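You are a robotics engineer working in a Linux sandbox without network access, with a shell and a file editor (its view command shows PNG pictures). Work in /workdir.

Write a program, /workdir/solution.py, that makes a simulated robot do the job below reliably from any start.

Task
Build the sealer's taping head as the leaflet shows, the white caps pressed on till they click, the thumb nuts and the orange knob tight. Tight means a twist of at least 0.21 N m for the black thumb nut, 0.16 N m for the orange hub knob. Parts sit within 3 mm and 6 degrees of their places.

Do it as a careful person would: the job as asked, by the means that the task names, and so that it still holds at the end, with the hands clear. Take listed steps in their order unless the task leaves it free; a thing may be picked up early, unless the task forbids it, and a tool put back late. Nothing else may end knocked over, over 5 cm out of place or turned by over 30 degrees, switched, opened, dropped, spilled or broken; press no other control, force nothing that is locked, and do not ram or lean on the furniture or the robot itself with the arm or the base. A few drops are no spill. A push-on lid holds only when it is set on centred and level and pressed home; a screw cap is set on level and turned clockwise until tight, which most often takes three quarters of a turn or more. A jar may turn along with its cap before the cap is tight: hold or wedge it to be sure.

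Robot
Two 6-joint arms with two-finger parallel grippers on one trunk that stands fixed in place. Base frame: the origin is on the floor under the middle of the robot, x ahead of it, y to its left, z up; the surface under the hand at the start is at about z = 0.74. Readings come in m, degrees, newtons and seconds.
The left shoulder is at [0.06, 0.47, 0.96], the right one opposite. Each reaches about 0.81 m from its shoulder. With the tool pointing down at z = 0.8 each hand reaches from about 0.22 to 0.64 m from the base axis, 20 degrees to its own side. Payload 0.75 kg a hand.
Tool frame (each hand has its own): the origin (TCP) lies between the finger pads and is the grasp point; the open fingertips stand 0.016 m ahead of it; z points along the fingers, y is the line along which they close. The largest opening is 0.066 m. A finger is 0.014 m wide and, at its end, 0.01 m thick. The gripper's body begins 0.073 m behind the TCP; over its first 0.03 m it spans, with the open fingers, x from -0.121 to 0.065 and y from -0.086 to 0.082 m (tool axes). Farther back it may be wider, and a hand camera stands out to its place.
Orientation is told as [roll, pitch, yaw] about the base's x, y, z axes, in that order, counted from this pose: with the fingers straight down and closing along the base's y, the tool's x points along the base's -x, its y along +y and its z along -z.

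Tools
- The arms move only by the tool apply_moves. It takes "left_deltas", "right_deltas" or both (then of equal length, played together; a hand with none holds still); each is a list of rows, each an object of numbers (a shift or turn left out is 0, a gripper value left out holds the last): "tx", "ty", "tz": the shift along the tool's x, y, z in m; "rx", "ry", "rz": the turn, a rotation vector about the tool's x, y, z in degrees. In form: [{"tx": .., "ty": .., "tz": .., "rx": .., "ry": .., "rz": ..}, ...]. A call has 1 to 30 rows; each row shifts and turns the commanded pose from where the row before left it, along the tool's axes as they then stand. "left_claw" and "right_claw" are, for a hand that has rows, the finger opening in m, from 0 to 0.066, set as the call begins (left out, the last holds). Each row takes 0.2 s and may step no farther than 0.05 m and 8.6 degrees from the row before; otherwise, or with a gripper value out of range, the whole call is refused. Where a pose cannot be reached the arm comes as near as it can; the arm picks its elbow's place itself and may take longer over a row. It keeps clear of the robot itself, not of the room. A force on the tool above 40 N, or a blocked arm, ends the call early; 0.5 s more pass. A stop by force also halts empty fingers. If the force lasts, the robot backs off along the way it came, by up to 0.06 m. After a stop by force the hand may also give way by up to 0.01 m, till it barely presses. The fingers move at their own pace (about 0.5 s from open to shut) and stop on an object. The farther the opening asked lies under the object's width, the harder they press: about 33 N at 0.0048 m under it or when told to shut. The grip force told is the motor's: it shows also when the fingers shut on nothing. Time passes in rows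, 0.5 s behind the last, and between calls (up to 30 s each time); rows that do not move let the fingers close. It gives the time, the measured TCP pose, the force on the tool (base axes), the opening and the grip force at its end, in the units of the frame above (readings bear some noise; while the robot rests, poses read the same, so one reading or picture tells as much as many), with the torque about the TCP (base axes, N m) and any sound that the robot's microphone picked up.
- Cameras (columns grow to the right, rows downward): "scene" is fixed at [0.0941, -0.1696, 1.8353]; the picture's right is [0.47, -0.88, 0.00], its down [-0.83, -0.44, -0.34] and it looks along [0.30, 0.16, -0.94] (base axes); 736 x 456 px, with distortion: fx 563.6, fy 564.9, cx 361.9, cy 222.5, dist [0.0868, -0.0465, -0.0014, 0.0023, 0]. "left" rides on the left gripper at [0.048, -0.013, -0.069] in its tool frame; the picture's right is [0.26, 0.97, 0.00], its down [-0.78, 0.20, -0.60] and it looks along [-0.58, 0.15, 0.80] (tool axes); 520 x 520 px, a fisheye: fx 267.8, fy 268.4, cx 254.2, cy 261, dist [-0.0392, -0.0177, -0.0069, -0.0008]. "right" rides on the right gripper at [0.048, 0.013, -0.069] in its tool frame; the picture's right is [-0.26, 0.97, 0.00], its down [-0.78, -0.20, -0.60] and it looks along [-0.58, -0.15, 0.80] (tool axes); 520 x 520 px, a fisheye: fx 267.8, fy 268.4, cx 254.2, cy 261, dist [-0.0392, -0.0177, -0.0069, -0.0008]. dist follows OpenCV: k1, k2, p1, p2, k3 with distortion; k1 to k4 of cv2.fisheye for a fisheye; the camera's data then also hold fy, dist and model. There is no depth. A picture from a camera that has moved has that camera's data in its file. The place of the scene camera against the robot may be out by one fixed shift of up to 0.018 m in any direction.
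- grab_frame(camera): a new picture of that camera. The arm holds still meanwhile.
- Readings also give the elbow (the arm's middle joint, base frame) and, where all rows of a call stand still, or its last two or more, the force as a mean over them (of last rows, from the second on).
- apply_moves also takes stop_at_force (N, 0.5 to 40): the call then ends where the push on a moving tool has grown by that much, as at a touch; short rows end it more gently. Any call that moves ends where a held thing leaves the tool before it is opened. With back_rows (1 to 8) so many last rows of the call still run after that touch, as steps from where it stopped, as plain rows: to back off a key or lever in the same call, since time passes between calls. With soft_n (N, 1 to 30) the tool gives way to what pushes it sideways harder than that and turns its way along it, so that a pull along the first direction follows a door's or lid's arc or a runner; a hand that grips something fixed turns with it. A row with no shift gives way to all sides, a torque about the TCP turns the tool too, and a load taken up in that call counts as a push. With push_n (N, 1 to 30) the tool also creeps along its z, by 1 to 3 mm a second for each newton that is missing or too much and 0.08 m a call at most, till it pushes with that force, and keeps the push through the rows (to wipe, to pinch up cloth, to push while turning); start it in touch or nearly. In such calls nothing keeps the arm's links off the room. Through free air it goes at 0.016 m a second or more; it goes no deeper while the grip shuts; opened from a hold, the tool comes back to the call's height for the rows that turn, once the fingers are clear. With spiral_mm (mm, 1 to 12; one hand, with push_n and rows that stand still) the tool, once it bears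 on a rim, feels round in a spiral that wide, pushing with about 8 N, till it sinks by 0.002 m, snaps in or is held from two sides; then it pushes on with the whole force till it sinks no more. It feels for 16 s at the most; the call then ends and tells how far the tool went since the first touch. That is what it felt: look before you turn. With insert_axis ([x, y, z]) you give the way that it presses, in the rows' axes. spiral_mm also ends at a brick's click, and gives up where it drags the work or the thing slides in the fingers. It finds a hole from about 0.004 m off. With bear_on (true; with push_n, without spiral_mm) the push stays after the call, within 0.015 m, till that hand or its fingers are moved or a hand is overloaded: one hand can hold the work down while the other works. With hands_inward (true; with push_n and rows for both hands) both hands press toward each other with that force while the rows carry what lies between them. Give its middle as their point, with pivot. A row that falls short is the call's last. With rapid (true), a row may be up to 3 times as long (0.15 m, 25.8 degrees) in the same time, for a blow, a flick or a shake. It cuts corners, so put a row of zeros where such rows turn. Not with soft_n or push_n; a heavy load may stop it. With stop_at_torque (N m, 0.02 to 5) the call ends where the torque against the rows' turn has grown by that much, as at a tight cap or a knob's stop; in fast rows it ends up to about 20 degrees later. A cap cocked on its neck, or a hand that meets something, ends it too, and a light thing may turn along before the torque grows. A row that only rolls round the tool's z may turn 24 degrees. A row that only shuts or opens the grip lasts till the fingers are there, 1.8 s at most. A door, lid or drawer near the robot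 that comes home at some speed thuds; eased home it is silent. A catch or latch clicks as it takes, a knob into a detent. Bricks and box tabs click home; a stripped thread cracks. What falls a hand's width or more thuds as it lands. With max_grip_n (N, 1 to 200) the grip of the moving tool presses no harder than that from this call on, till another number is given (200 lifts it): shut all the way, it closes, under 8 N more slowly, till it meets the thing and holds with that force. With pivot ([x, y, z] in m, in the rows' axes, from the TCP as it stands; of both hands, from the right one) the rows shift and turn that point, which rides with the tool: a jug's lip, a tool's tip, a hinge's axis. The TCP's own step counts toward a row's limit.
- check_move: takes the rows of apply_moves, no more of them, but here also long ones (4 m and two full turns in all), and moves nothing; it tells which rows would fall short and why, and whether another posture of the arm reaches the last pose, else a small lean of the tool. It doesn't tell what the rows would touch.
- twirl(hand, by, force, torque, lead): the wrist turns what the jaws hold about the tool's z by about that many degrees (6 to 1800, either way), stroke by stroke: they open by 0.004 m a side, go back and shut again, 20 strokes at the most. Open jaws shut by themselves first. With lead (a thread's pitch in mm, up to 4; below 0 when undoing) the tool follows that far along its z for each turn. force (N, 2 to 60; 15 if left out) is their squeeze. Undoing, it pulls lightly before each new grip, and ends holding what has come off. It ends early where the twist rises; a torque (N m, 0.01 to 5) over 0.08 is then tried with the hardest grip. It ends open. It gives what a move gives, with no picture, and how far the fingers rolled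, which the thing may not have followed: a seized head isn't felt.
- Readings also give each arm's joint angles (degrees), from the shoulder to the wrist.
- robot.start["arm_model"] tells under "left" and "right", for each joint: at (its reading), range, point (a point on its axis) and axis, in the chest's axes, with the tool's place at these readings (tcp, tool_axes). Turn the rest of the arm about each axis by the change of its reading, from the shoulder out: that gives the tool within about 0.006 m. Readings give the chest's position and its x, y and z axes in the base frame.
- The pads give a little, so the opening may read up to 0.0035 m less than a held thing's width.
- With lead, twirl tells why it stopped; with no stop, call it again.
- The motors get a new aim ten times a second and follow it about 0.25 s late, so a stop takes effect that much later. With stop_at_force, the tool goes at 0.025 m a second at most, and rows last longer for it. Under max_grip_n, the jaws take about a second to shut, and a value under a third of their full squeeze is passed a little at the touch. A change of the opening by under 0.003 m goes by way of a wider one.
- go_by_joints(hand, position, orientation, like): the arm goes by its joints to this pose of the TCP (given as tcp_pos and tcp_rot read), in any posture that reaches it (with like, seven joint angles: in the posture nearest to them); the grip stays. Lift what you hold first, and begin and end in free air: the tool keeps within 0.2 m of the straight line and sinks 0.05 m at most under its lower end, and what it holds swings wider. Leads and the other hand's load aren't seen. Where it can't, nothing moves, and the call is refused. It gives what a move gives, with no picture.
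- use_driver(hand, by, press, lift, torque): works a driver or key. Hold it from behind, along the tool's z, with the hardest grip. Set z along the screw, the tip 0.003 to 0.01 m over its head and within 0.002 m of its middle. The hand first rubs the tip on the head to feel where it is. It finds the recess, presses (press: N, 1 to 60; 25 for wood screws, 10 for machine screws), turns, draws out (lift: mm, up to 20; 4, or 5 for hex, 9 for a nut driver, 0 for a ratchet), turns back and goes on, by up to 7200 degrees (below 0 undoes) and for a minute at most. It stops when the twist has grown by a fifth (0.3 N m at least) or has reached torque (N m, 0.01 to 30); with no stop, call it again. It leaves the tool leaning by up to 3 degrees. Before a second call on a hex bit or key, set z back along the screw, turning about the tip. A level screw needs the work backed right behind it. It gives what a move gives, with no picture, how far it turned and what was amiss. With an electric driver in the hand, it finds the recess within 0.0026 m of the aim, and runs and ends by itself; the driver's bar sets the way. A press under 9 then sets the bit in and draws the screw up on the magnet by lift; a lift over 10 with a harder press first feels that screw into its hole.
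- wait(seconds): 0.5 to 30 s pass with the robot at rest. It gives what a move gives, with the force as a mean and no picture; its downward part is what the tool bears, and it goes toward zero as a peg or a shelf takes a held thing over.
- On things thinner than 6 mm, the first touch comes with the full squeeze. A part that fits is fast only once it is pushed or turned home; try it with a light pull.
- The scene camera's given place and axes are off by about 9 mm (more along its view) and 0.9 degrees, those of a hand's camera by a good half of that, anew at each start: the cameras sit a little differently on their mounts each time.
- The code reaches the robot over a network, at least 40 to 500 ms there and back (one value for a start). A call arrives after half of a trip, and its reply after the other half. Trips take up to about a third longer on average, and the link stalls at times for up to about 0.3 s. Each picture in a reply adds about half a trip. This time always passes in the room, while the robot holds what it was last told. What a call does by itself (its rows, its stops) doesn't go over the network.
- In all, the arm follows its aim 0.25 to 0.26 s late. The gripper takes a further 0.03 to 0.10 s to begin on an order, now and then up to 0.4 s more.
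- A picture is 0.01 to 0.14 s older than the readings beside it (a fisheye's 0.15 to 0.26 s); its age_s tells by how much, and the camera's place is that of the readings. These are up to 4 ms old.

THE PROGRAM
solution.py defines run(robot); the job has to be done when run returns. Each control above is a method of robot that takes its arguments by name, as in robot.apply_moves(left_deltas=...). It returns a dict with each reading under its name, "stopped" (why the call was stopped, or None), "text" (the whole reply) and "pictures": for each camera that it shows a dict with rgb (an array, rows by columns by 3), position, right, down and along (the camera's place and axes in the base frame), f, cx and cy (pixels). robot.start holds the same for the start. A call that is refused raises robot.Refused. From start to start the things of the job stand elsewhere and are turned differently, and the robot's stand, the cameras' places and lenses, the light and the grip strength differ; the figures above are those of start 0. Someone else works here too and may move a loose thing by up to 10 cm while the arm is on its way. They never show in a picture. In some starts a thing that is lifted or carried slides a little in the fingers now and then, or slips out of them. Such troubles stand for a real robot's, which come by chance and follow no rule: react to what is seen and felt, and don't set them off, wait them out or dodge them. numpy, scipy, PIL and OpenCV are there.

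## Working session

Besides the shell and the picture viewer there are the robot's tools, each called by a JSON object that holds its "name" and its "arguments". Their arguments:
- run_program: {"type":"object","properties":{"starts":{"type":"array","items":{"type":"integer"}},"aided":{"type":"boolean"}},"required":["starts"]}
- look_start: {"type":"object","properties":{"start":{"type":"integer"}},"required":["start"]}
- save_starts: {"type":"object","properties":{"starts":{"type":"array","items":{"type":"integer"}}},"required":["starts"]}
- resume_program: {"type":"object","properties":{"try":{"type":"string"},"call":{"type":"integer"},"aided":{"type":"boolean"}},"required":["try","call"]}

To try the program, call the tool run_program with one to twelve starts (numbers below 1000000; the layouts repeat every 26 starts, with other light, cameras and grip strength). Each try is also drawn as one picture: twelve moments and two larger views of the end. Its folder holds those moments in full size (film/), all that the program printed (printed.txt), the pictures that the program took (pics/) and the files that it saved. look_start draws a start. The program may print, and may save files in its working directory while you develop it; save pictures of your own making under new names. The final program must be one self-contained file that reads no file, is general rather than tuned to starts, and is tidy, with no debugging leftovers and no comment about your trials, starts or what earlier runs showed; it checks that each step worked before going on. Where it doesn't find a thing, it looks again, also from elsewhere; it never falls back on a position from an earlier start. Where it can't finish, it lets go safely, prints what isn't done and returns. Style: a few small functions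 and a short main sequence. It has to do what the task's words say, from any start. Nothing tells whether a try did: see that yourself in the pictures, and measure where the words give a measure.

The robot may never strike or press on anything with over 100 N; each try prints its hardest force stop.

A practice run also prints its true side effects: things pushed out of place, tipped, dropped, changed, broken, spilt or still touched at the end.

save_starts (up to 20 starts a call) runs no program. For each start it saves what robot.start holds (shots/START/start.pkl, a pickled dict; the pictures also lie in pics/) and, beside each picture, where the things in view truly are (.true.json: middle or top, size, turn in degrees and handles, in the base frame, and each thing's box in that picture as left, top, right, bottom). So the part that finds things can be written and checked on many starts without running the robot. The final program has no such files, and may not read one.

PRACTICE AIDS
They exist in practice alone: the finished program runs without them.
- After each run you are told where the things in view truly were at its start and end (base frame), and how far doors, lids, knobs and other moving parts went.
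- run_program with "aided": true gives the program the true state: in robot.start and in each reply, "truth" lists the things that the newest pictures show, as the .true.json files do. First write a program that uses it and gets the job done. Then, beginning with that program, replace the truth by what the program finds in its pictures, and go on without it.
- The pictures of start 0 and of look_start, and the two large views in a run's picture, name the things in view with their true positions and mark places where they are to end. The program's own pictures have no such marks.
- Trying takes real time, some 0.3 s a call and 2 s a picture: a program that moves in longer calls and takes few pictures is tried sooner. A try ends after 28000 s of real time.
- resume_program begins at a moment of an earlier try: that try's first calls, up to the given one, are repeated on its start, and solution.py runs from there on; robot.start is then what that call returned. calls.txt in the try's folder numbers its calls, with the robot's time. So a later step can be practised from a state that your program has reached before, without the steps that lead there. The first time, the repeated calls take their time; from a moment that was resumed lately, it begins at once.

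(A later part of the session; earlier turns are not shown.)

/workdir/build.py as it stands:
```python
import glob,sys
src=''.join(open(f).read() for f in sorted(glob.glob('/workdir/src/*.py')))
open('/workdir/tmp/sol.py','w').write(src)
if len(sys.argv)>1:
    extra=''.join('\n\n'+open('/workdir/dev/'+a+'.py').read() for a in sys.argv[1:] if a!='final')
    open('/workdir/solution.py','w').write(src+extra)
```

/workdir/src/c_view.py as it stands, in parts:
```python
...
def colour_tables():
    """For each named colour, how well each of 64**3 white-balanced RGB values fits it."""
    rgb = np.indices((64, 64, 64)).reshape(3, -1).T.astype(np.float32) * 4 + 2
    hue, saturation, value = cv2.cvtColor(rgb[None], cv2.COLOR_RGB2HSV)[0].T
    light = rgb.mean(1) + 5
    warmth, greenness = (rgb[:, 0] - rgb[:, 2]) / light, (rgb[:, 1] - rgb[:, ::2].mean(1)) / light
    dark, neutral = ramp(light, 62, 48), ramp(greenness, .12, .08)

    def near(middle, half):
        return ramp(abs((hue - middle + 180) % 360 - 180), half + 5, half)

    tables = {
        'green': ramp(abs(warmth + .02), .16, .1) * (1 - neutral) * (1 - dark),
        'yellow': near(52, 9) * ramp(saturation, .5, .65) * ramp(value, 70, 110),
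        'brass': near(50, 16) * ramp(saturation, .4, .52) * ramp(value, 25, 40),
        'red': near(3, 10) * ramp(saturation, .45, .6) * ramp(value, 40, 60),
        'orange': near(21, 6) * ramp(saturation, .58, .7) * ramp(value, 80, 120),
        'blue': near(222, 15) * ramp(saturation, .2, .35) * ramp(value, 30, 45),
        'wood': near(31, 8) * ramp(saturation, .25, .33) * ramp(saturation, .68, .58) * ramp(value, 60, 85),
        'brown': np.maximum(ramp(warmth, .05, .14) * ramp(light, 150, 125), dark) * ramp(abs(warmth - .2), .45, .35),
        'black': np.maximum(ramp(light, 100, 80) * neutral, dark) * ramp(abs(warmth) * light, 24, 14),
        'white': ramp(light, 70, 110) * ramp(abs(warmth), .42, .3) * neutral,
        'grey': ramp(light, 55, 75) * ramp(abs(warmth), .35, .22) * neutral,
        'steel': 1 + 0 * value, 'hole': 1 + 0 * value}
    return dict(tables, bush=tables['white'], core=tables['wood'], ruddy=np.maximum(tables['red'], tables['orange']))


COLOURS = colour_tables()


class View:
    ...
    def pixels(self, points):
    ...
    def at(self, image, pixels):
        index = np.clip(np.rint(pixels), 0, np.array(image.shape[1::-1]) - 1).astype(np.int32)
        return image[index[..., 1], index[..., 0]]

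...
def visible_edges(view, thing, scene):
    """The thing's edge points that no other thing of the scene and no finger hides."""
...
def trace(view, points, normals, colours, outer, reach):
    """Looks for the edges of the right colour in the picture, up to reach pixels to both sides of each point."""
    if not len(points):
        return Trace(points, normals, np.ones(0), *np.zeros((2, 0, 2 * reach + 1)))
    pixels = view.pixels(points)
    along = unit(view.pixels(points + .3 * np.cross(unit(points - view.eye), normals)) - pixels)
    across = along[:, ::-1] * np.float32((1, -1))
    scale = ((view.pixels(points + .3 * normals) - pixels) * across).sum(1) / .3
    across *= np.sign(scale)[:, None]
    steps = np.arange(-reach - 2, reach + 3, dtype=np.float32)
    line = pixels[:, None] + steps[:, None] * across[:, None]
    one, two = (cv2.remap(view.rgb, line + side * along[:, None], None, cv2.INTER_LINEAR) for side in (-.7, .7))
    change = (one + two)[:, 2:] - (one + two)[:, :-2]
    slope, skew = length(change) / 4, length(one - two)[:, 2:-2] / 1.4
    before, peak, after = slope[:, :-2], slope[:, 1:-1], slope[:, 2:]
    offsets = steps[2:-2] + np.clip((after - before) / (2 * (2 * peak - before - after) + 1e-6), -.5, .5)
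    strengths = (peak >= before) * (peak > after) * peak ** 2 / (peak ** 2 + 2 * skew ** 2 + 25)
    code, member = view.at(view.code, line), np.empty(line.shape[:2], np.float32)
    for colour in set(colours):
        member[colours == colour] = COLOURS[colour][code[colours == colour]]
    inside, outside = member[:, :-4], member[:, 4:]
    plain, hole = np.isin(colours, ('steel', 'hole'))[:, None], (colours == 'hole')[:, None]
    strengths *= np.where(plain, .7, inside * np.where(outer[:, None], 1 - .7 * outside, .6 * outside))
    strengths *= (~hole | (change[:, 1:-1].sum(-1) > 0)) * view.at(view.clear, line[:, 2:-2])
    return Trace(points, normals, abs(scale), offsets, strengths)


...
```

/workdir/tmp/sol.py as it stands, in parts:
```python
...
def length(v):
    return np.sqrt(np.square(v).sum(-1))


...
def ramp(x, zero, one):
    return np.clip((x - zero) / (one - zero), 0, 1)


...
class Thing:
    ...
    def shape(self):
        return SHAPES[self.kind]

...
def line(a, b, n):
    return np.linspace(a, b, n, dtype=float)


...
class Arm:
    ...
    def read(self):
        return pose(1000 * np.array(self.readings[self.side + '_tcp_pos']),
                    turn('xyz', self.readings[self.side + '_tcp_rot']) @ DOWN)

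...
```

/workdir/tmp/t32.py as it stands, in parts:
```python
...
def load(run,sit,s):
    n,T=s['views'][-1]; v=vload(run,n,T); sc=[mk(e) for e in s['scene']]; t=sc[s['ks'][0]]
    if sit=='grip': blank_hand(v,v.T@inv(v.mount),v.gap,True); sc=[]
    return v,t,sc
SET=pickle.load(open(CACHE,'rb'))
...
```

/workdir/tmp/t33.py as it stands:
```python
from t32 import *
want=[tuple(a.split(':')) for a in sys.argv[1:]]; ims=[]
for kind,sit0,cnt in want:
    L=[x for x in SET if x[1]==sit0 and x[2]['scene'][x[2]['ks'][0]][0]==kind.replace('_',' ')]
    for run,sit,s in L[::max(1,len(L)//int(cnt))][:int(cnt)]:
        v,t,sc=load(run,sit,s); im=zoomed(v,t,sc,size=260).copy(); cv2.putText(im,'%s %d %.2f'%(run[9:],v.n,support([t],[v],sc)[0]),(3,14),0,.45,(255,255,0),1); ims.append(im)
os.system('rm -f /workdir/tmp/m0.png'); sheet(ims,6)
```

View /workdir/tmp/m0.png

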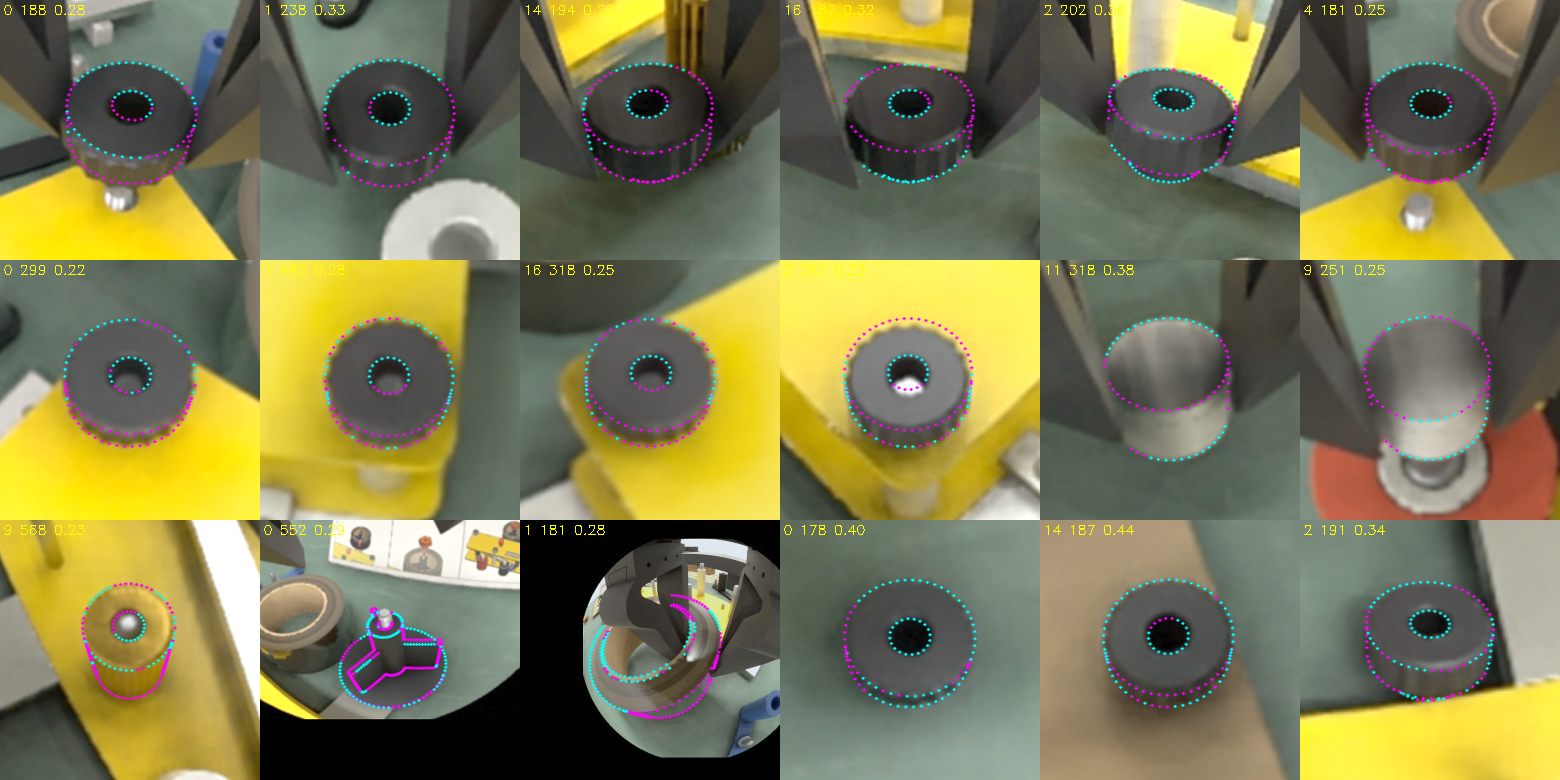

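```bash
cd /workdir && python3 - <<'E'
import re
s=open('src/c_view.py').read()
s=s.replace("steps = np.arange(-reach - 2, reach + 3, dtype=np.float32)","steps = np.arange(-reach - 4, reach + 3, dtype=np.float32)")
s=s.replace("""    one, two = (cv2.remap(view.rgb, line + side * along[:, None], None, cv2.INTER_LINEAR) for side in (-.7, .7))""","""    one, two = (cv2.remap(view.rgb, line[:, 2:] + side * along[:, None], None, cv2.INTER_LINEAR) for side in (-.7, .7))""")
s=s.replace("offsets = steps[2:-2] +","offsets = steps[4:-2] +")
s=s.replace("""    strengths = (peak >= before) * (peak > after) * peak ** 2 / (peak ** 2 + 2 * skew ** 2 + 25)""","""    grain = 2 + length(one[:, 2:-2]) / 70
    strengths = (peak >= before) * (peak > after) * peak ** 2 / (peak ** 2 + 2 * skew ** 2 + grain ** 2)""")
s=s.replace("inside, outside = member[:, :-4], member[:, 4:]","inside, outside = np.maximum(member[:, 2:-4], .8 * member[:, :-6]), member[:, 6:]")
s=s.replace("view.at(view.clear, line[:, 2:-2])","view.at(view.clear, line[:, 4:-2])")
open('src/c_view.py','w').write(s)
E
python3 build.py; cd tmp; python3 t32.py > new32.txt; paste base32.txt <(cut -c26- new32.txt); python3 - <<'E'
from t32 import *
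# colours just inside the outline of held caps / seated nuts
for kind,sit0 in (('cap','grip'),('nut','seat'),('nut','grip'),('roll','grip'),('hub','seat')):
  for run,sit,s in [x for x in SET if x[1]==sit0 and x[2]['scene'][x[2]['ks'][0]][0]==kind][::3][:4]:
    v,t,sc=load(run,sit,s); p,n,c,o=visible_edges(v,t,sc); k=o&(c==t.shape.colours[0]); px=v.pixels(p[k]-1.2*n[k]); rgb=v.at(v.rgb,px); m=COLOURS[c[k][0]][v.at(v.code,px)]
    print(kind,sit,'member %.2f'%m.mean(),rgb[m<.5][::max(1,(m<.5).sum()//5)].round().astype(int).tolist())
E
```

```text
black arm      grip   n 5 min 0.31 med 0.35  off 0.09	 min 0.35 med 0.39  off 0.10
black arm      seat   n 8 min 0.12 med 0.37  off 0.09	 min 0.14 med 0.39  off 0.09
black arm      table  n 6 min 0.40 med 0.43  off 0.09	 min 0.42 med 0.45  off 0.10
black roller   grip   n 6 min 0.61 med 0.66  off 0.04	 min 0.63 med 0.68  off 0.05
black roller   seat   n 2 min 0.05 med 0.28  off 0.03	 min 0.05 med 0.29  off 0.04
black roller   table  n 6 min 0.41 med 0.65  off 0.07	 min 0.45 med 0.67  off 0.08
blue arm       grip   n 7 min 0.41 med 0.42  off 0.09	 min 0.43 med 0.45  off 0.10
blue arm       seat   n 8 min 0.18 med 0.30  off 0.07	 min 0.20 med 0.37  off 0.08
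blue arm       table  n10 min 0.43 med 0.47  off 0.08	 min 0.45 med 0.49  off 0.09
brass roller   grip   n 2 min 0.29 med 0.30  off 0.06	 min 0.31 med 0.31  off 0.07
brass roller   seat   n 1 min 0.23 med 0.23  off 0.06	 min 0.23 med 0.23  off 0.07
brass roller   table  n 2 min 0.36 med 0.37  off 0.06	 min 0.42 med 0.43  off 0.07
cap            grip   n 5 min 0.21 med 0.28  off 0.03	 min 0.22 med 0.29  off 0.04
cap            seat   n 4 min 0.48 med 0.57  off 0.04	 min 0.48 med 0.57  off 0.04
cap            table  n 6 min 0.45 med 0.50  off 0.07	 min 0.47 med 0.51  off 0.07
cover          grip   n12 min 0.37 med 0.53  off 0.06	 min 0.40 med 0.54  off 0.06
cover          seat   n 6 min 0.61 med 0.67  off 0.10	 min 0.61 med 0.68  off 0.10
cover          table  n12 min 0.67 med 0.72  off 0.09	 min 0.66 med 0.72  off 0.09
hub            grip   n 5 min 0.35 med 0.36  off 0.04	 min 0.38 med 0.39  off 0.05
hub            seat   n 2 min 0.29 med 0.29  off 0.06	 min 0.32 med 0.32  off 0.07
hub            table  n 8 min 0.34 med 0.38  off 0.07	 min 0.37 med 0.41  off 0.08
link           grip   n 6 min 0.47 med 0.53  off 0.07	 min 0.49 med 0.56  off 0.07
link           seat   n 5 min 0.57 med 0.57  off 0.09	 min 0.57 med 0.59  off 0.09
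link           table  n 4 min 0.49 med 0.55  off 0.04	 min 0.49 med 0.54  off 0.04
nut            grip   n25 min 0.17 med 0.26  off 0.04	 min 0.25 med 0.29  off 0.06
nut            seat   n10 min 0.21 med 0.25  off 0.03	 min 0.27 med 0.37  off 0.05
nut            table  n26 min 0.19 med 0.38  off 0.05	 min 0.22 med 0.41  off 0.06
red roller     grip   n 8 min 0.71 med 0.73  off 0.05	 min 0.73 med 0.74  off 0.06
red roller     seat   n 5 min 0.46 med 0.70  off 0.07	 min 0.46 med 0.71  off 0.07
red roller     table  n 6 min 0.00 med 0.76  off 0.04	 min 0.00 med 0.76  off 0.05
roll           grip   n 2 min 0.28 med 0.31  off 0.07	 min 0.31 med 0.33  off 0.07
roll           table  n 4 min 0.40 med 0.42  off 0.10	 min 0.43 med 0.44  off 0.12
tube           grip   n24 min 0.41 med 0.52  off 0.10	 min 0.41 med 0.53  off 0.11
tube           seat   n18 min 0.39 med 0.50  off 0.11	 min 0.38 med 0.50  off 0.11
tube           table  n24 min 0.37 med 0.47  off 0.10	 min 0.38 med 0.48  off 0.10
white roller   grip   n 4 min 0.40 med 0.49  off 0.04	 min 0.42 med 0.50  off 0.04
white roller   seat   n 4 min 0.03 med 0.41  off 0.04	 min 0.03 med 0.45  off 0.05
white roller   table  n 2 min 0.73 med 0.73  off 0.05	 min 0.73 med 0.73  off 0.05
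cap grip member 0.65 [[86, 84, 73], [40, 40, 37], [70, 69, 60], [84, 87, 73], [74, 74, 61], [27, 27, 25]]
cap grip member 0.49 [[80, 81, 76], [50, 50, 46], [88, 83, 74], [75, 70, 60], [60, 55, 47], [78, 71, 63]]
nut seat member 0.57 [[66, 61, 47], [92, 78, 33], [77, 62, 32], [85, 66, 16], [98, 80, 37], [68, 63, 47]]
nut seat member 0.53 [[69, 61, 45], [85, 70, 36], [108, 86, 27], [84, 63, 23], [81, 65, 32], [75, 68, 52]]
nut seat member 0.40 [[88, 79, 54], [222, 194, 93], [247, 215, 83], [186, 167, 76], [54, 49, 33]]
nut seat member 0.48 [[64, 60, 41], [77, 70, 45], [83, 74, 49], [101, 91, 58], [123, 106, 39], [73, 69, 48]]
nut grip member 0.67 [[65, 58, 44], [67, 58, 38], [66, 56, 33], [68, 56, 34], [63, 54, 31]]
nut grip member 0.83 [[62, 58, 42], [40, 33, 19], [21, 15, 2], [44, 38, 11], [57, 51, 35], [58, 51, 23]]
nut grip member 0.68 [[61, 54, 41], [72, 57, 24], [68, 58, 26], [63, 52, 27], [62, 48, 19]]
nut grip member 1.00 []
roll grip member 0.56 [[153, 147, 138], [145, 136, 117], [57, 67, 56], [70, 87, 72], [59, 68, 58], [29, 23, 11]]
hub seat member 0.94 [[111, 109, 105], [82, 93, 83], [95, 116, 101], [96, 118, 101], [56, 60, 55]]
```

```bash
cd /workdir && python3 - <<'E'
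s=open('src/c_view.py').read()
s=s.replace("""    return dict(tables, bush=tables['white'], core=tables['wood'], ruddy=np.maximum(tables['red'], tables['orange']))


COLOURS = colour_tables()
""","""    tables.update(bush=tables['white'], core=tables['wood'], ruddy=np.maximum(tables['red'], tables['orange']))
    shaded = {'black': ramp(light, 90, 70) * ramp(warmth, .05, .2), 'white': ramp(light, 40, 55) * neutral * ramp(abs(warmth), .5, .35)}
    return tables, {name: np.maximum(table, .8 * shaded.get(name, 0)) for name, table in tables.items()}


# The second set also allows for shadow and for light cast by the yellow plates.
COLOURS, LENIENT = colour_tables()
""")
s=s.replace("""    code, member = view.at(view.code, line), np.empty(line.shape[:2], np.float32)
    for colour in set(colours):
        member[colours == colour] = COLOURS[colour][code[colours == colour]]
    inside, outside = np.maximum(member[:, 2:-4], .8 * member[:, :-6]), member[:, 6:]
""","""    code, (strict, member) = view.at(view.code, line), np.empty((2, *line.shape[:2]), np.float32)
    for colour in set(colours):
        own = colours == colour
        strict[own], member[own] = COLOURS[colour][code[own]], LENIENT[colour][code[own]]
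    inside = np.maximum(member[:, 2:-4], .8 * member[:, :-6])
""")
s=s.replace("inside * np.where(outer[:, None], 1 - .7 * outside, .6 * outside))","inside * np.where(outer[:, None], 1 - .7 * strict[:, 6:], .6 * member[:, 6:]))")
open('src/c_view.py','w').write(s)
E
python3 build.py; cd tmp; python3 t32.py > new32.txt; paste base32.txt <(cut -c26- new32.txt) | grep 'nut\|cap\|white\|hub\|black'; python3 t33.py nut:grip:6 nut:seat:4 cap:grip:2
```

```text
black arm      grip   n 5 min 0.31 med 0.35  off 0.09	 min 0.37 med 0.39  off 0.11
black arm      seat   n 8 min 0.12 med 0.37  off 0.09	 min 0.28 med 0.41  off 0.10
black arm      table  n 6 min 0.40 med 0.43  off 0.09	 min 0.42 med 0.45  off 0.10
black roller   grip   n 6 min 0.61 med 0.66  off 0.04	 min 0.63 med 0.68  off 0.05
black roller   seat   n 2 min 0.05 med 0.28  off 0.03	 min 0.05 med 0.29  off 0.04
black roller   table  n 6 min 0.41 med 0.65  off 0.07	 min 0.45 med 0.67  off 0.08
cap            grip   n 5 min 0.21 med 0.28  off 0.03	 min 0.37 med 0.42  off 0.06
cap            seat   n 4 min 0.48 med 0.57  off 0.04	 min 0.51 med 0.58  off 0.05
cap            table  n 6 min 0.45 med 0.50  off 0.07	 min 0.53 med 0.58  off 0.07
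hub            grip   n 5 min 0.35 med 0.36  off 0.04	 min 0.39 med 0.39  off 0.05
hub            seat   n 2 min 0.29 med 0.29  off 0.06	 min 0.32 med 0.32  off 0.07
hub            table  n 8 min 0.34 med 0.38  off 0.07	 min 0.37 med 0.41  off 0.08
nut            grip   n25 min 0.17 med 0.26  off 0.04	 min 0.25 med 0.34  off 0.07
nut            seat   n10 min 0.21 med 0.25  off 0.03	 min 0.28 med 0.44  off 0.05
nut            table  n26 min 0.19 med 0.38  off 0.05	 min 0.22 med 0.41  off 0.06
white roller   grip   n 4 min 0.40 med 0.49  off 0.04	 min 0.46 med 0.52  off 0.05
white roller   seat   n 4 min 0.03 med 0.41  off 0.04	 min 0.03 med 0.46  off 0.05
white roller   table  n 2 min 0.73 med 0.73  off 0.05	 min 0.73 med 0.73  off 0.05
```

View /workdir/tmp/m0.png

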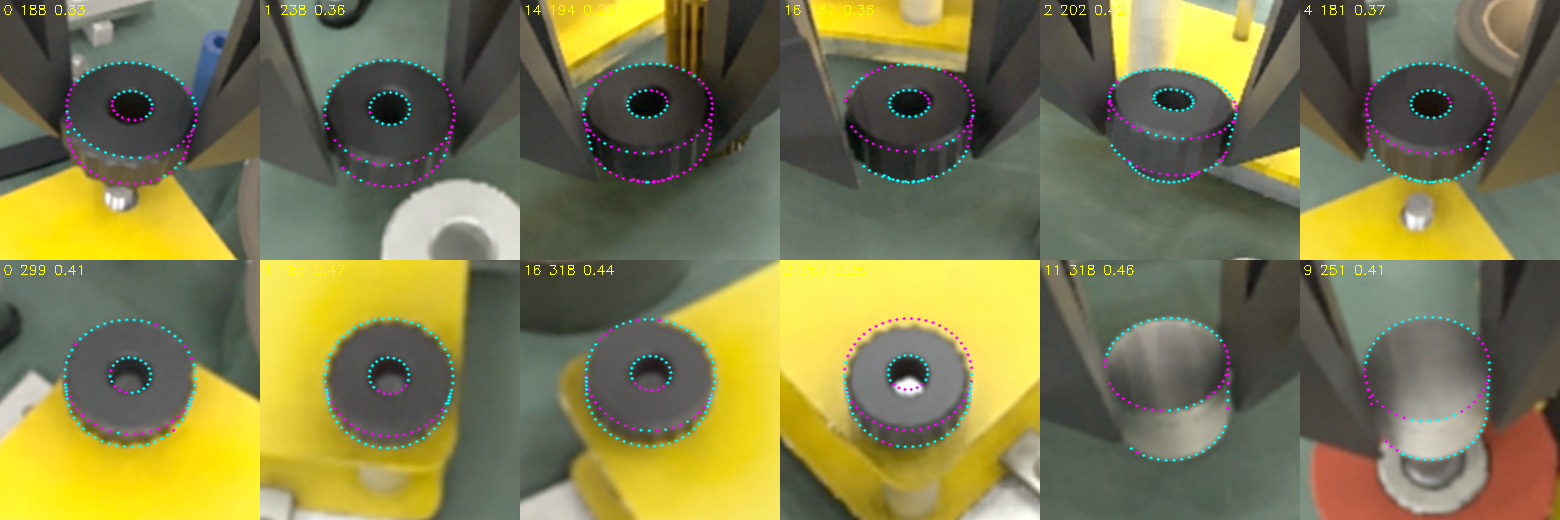

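```bash
cd /workdir && python3 - <<'E'
s=open('src/c_view.py').read()
s=s.replace("""    shaded = {'black': ramp(light, 90, 70) * ramp(warmth, .05, .2), 'white': ramp(light, 40, 55) * neutral * ramp(abs(warmth), .5, .35)}
""","""    shaded = {'black': np.maximum(ramp(light, 90, 70) * ramp(warmth, .05, .2), ramp(light, 130, 110) * neutral),
              'white': ramp(light, 40, 55) * neutral * ramp(abs(warmth), .5, .35)}
""")
open('src/c_view.py','w').write(s)
E
python3 build.py; cat > tmp/t31b.py <<'E'
import pickle,sys
sys.path.insert(0,'tmp')
from sol import *
np.set_printoptions(precision=1,suppress=True,linewidth=200)
D,OK=pickle.load(open('tmp/keep.pkl','rb'))
T=np.array([d[1] for d in D]); T=T[T[:,0,3]>225]; TO=np.array([t for s,t in OK]); print(len(T))
def clear(T,x):
    X,Z,a,b,c,d,e=x
    pts=np.array([(0,0,a),(0,b,c),(0,-b,c),(d,0,e),(0,0,0)])
    P=np.einsum('nij,kj->nki',T[:,:3,:3],pts)+T[:,None,:3,3]
    return length(np.maximum(P[...,::2]-(X,Z),0)).min(1)
from scipy.optimize import differential_evolution as de
def f(x):
    c=clear(T,x); R=np.percentile(c,99); return np.mean(R-c)+100*(c<=0).mean()
r=de(f,[(60,220),(780,930),(-230,-130),(20,80),(-130,-60),(-130,-60),(-150,-70)],seed=0,maxiter=150); c=clear(T,r.x); print(r.x,r.fun,np.percentile(c,[0,10,50,90,99,100]))
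x=np.round(r.x/5)*5; c=clear(T,x); print(x,np.percentile(c,[0,10,50,90,99,100]))
E
python3 tmp/t31b.py; cd tmp;  python3 t32.py > new32.txt; paste base32.txt <(cut -c26- new32.txt) | grep 'nut\|hub\|black'
```

```text
105
[ 168.   824.1 -147.7   23.6  -78.8  -67.3 -102.5] 12.565139132884566 [ 42.3  58.1  66.   74.5  78.  104.9]
[ 170.  825. -150.   25.  -80.  -65. -100.] [ 39.5  55.8  63.5  71.7  78.  102.7]
black arm      grip   n 5 min 0.31 med 0.35  off 0.09	 min 0.37 med 0.40  off 0.11
black arm      seat   n 8 min 0.12 med 0.37  off 0.09	 min 0.29 med 0.41  off 0.11
black arm      table  n 6 min 0.40 med 0.43  off 0.09	 min 0.42 med 0.46  off 0.11
black roller   grip   n 6 min 0.61 med 0.66  off 0.04	 min 0.63 med 0.68  off 0.05
black roller   seat   n 2 min 0.05 med 0.28  off 0.03	 min 0.06 med 0.29  off 0.04
black roller   table  n 6 min 0.41 med 0.65  off 0.07	 min 0.45 med 0.67  off 0.08
hub            grip   n 5 min 0.35 med 0.36  off 0.04	 min 0.39 med 0.40  off 0.06
hub            seat   n 2 min 0.29 med 0.29  off 0.06	 min 0.33 med 0.33  off 0.08
hub            table  n 8 min 0.34 med 0.38  off 0.07	 min 0.37 med 0.41  off 0.08
nut            grip   n25 min 0.17 med 0.26  off 0.04	 min 0.25 med 0.34  off 0.07
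nut            seat   n10 min 0.21 med 0.25  off 0.03	 min 0.32 med 0.44  off 0.06
nut            table  n26 min 0.19 med 0.38  off 0.05	 min 0.22 med 0.42  off 0.07
```

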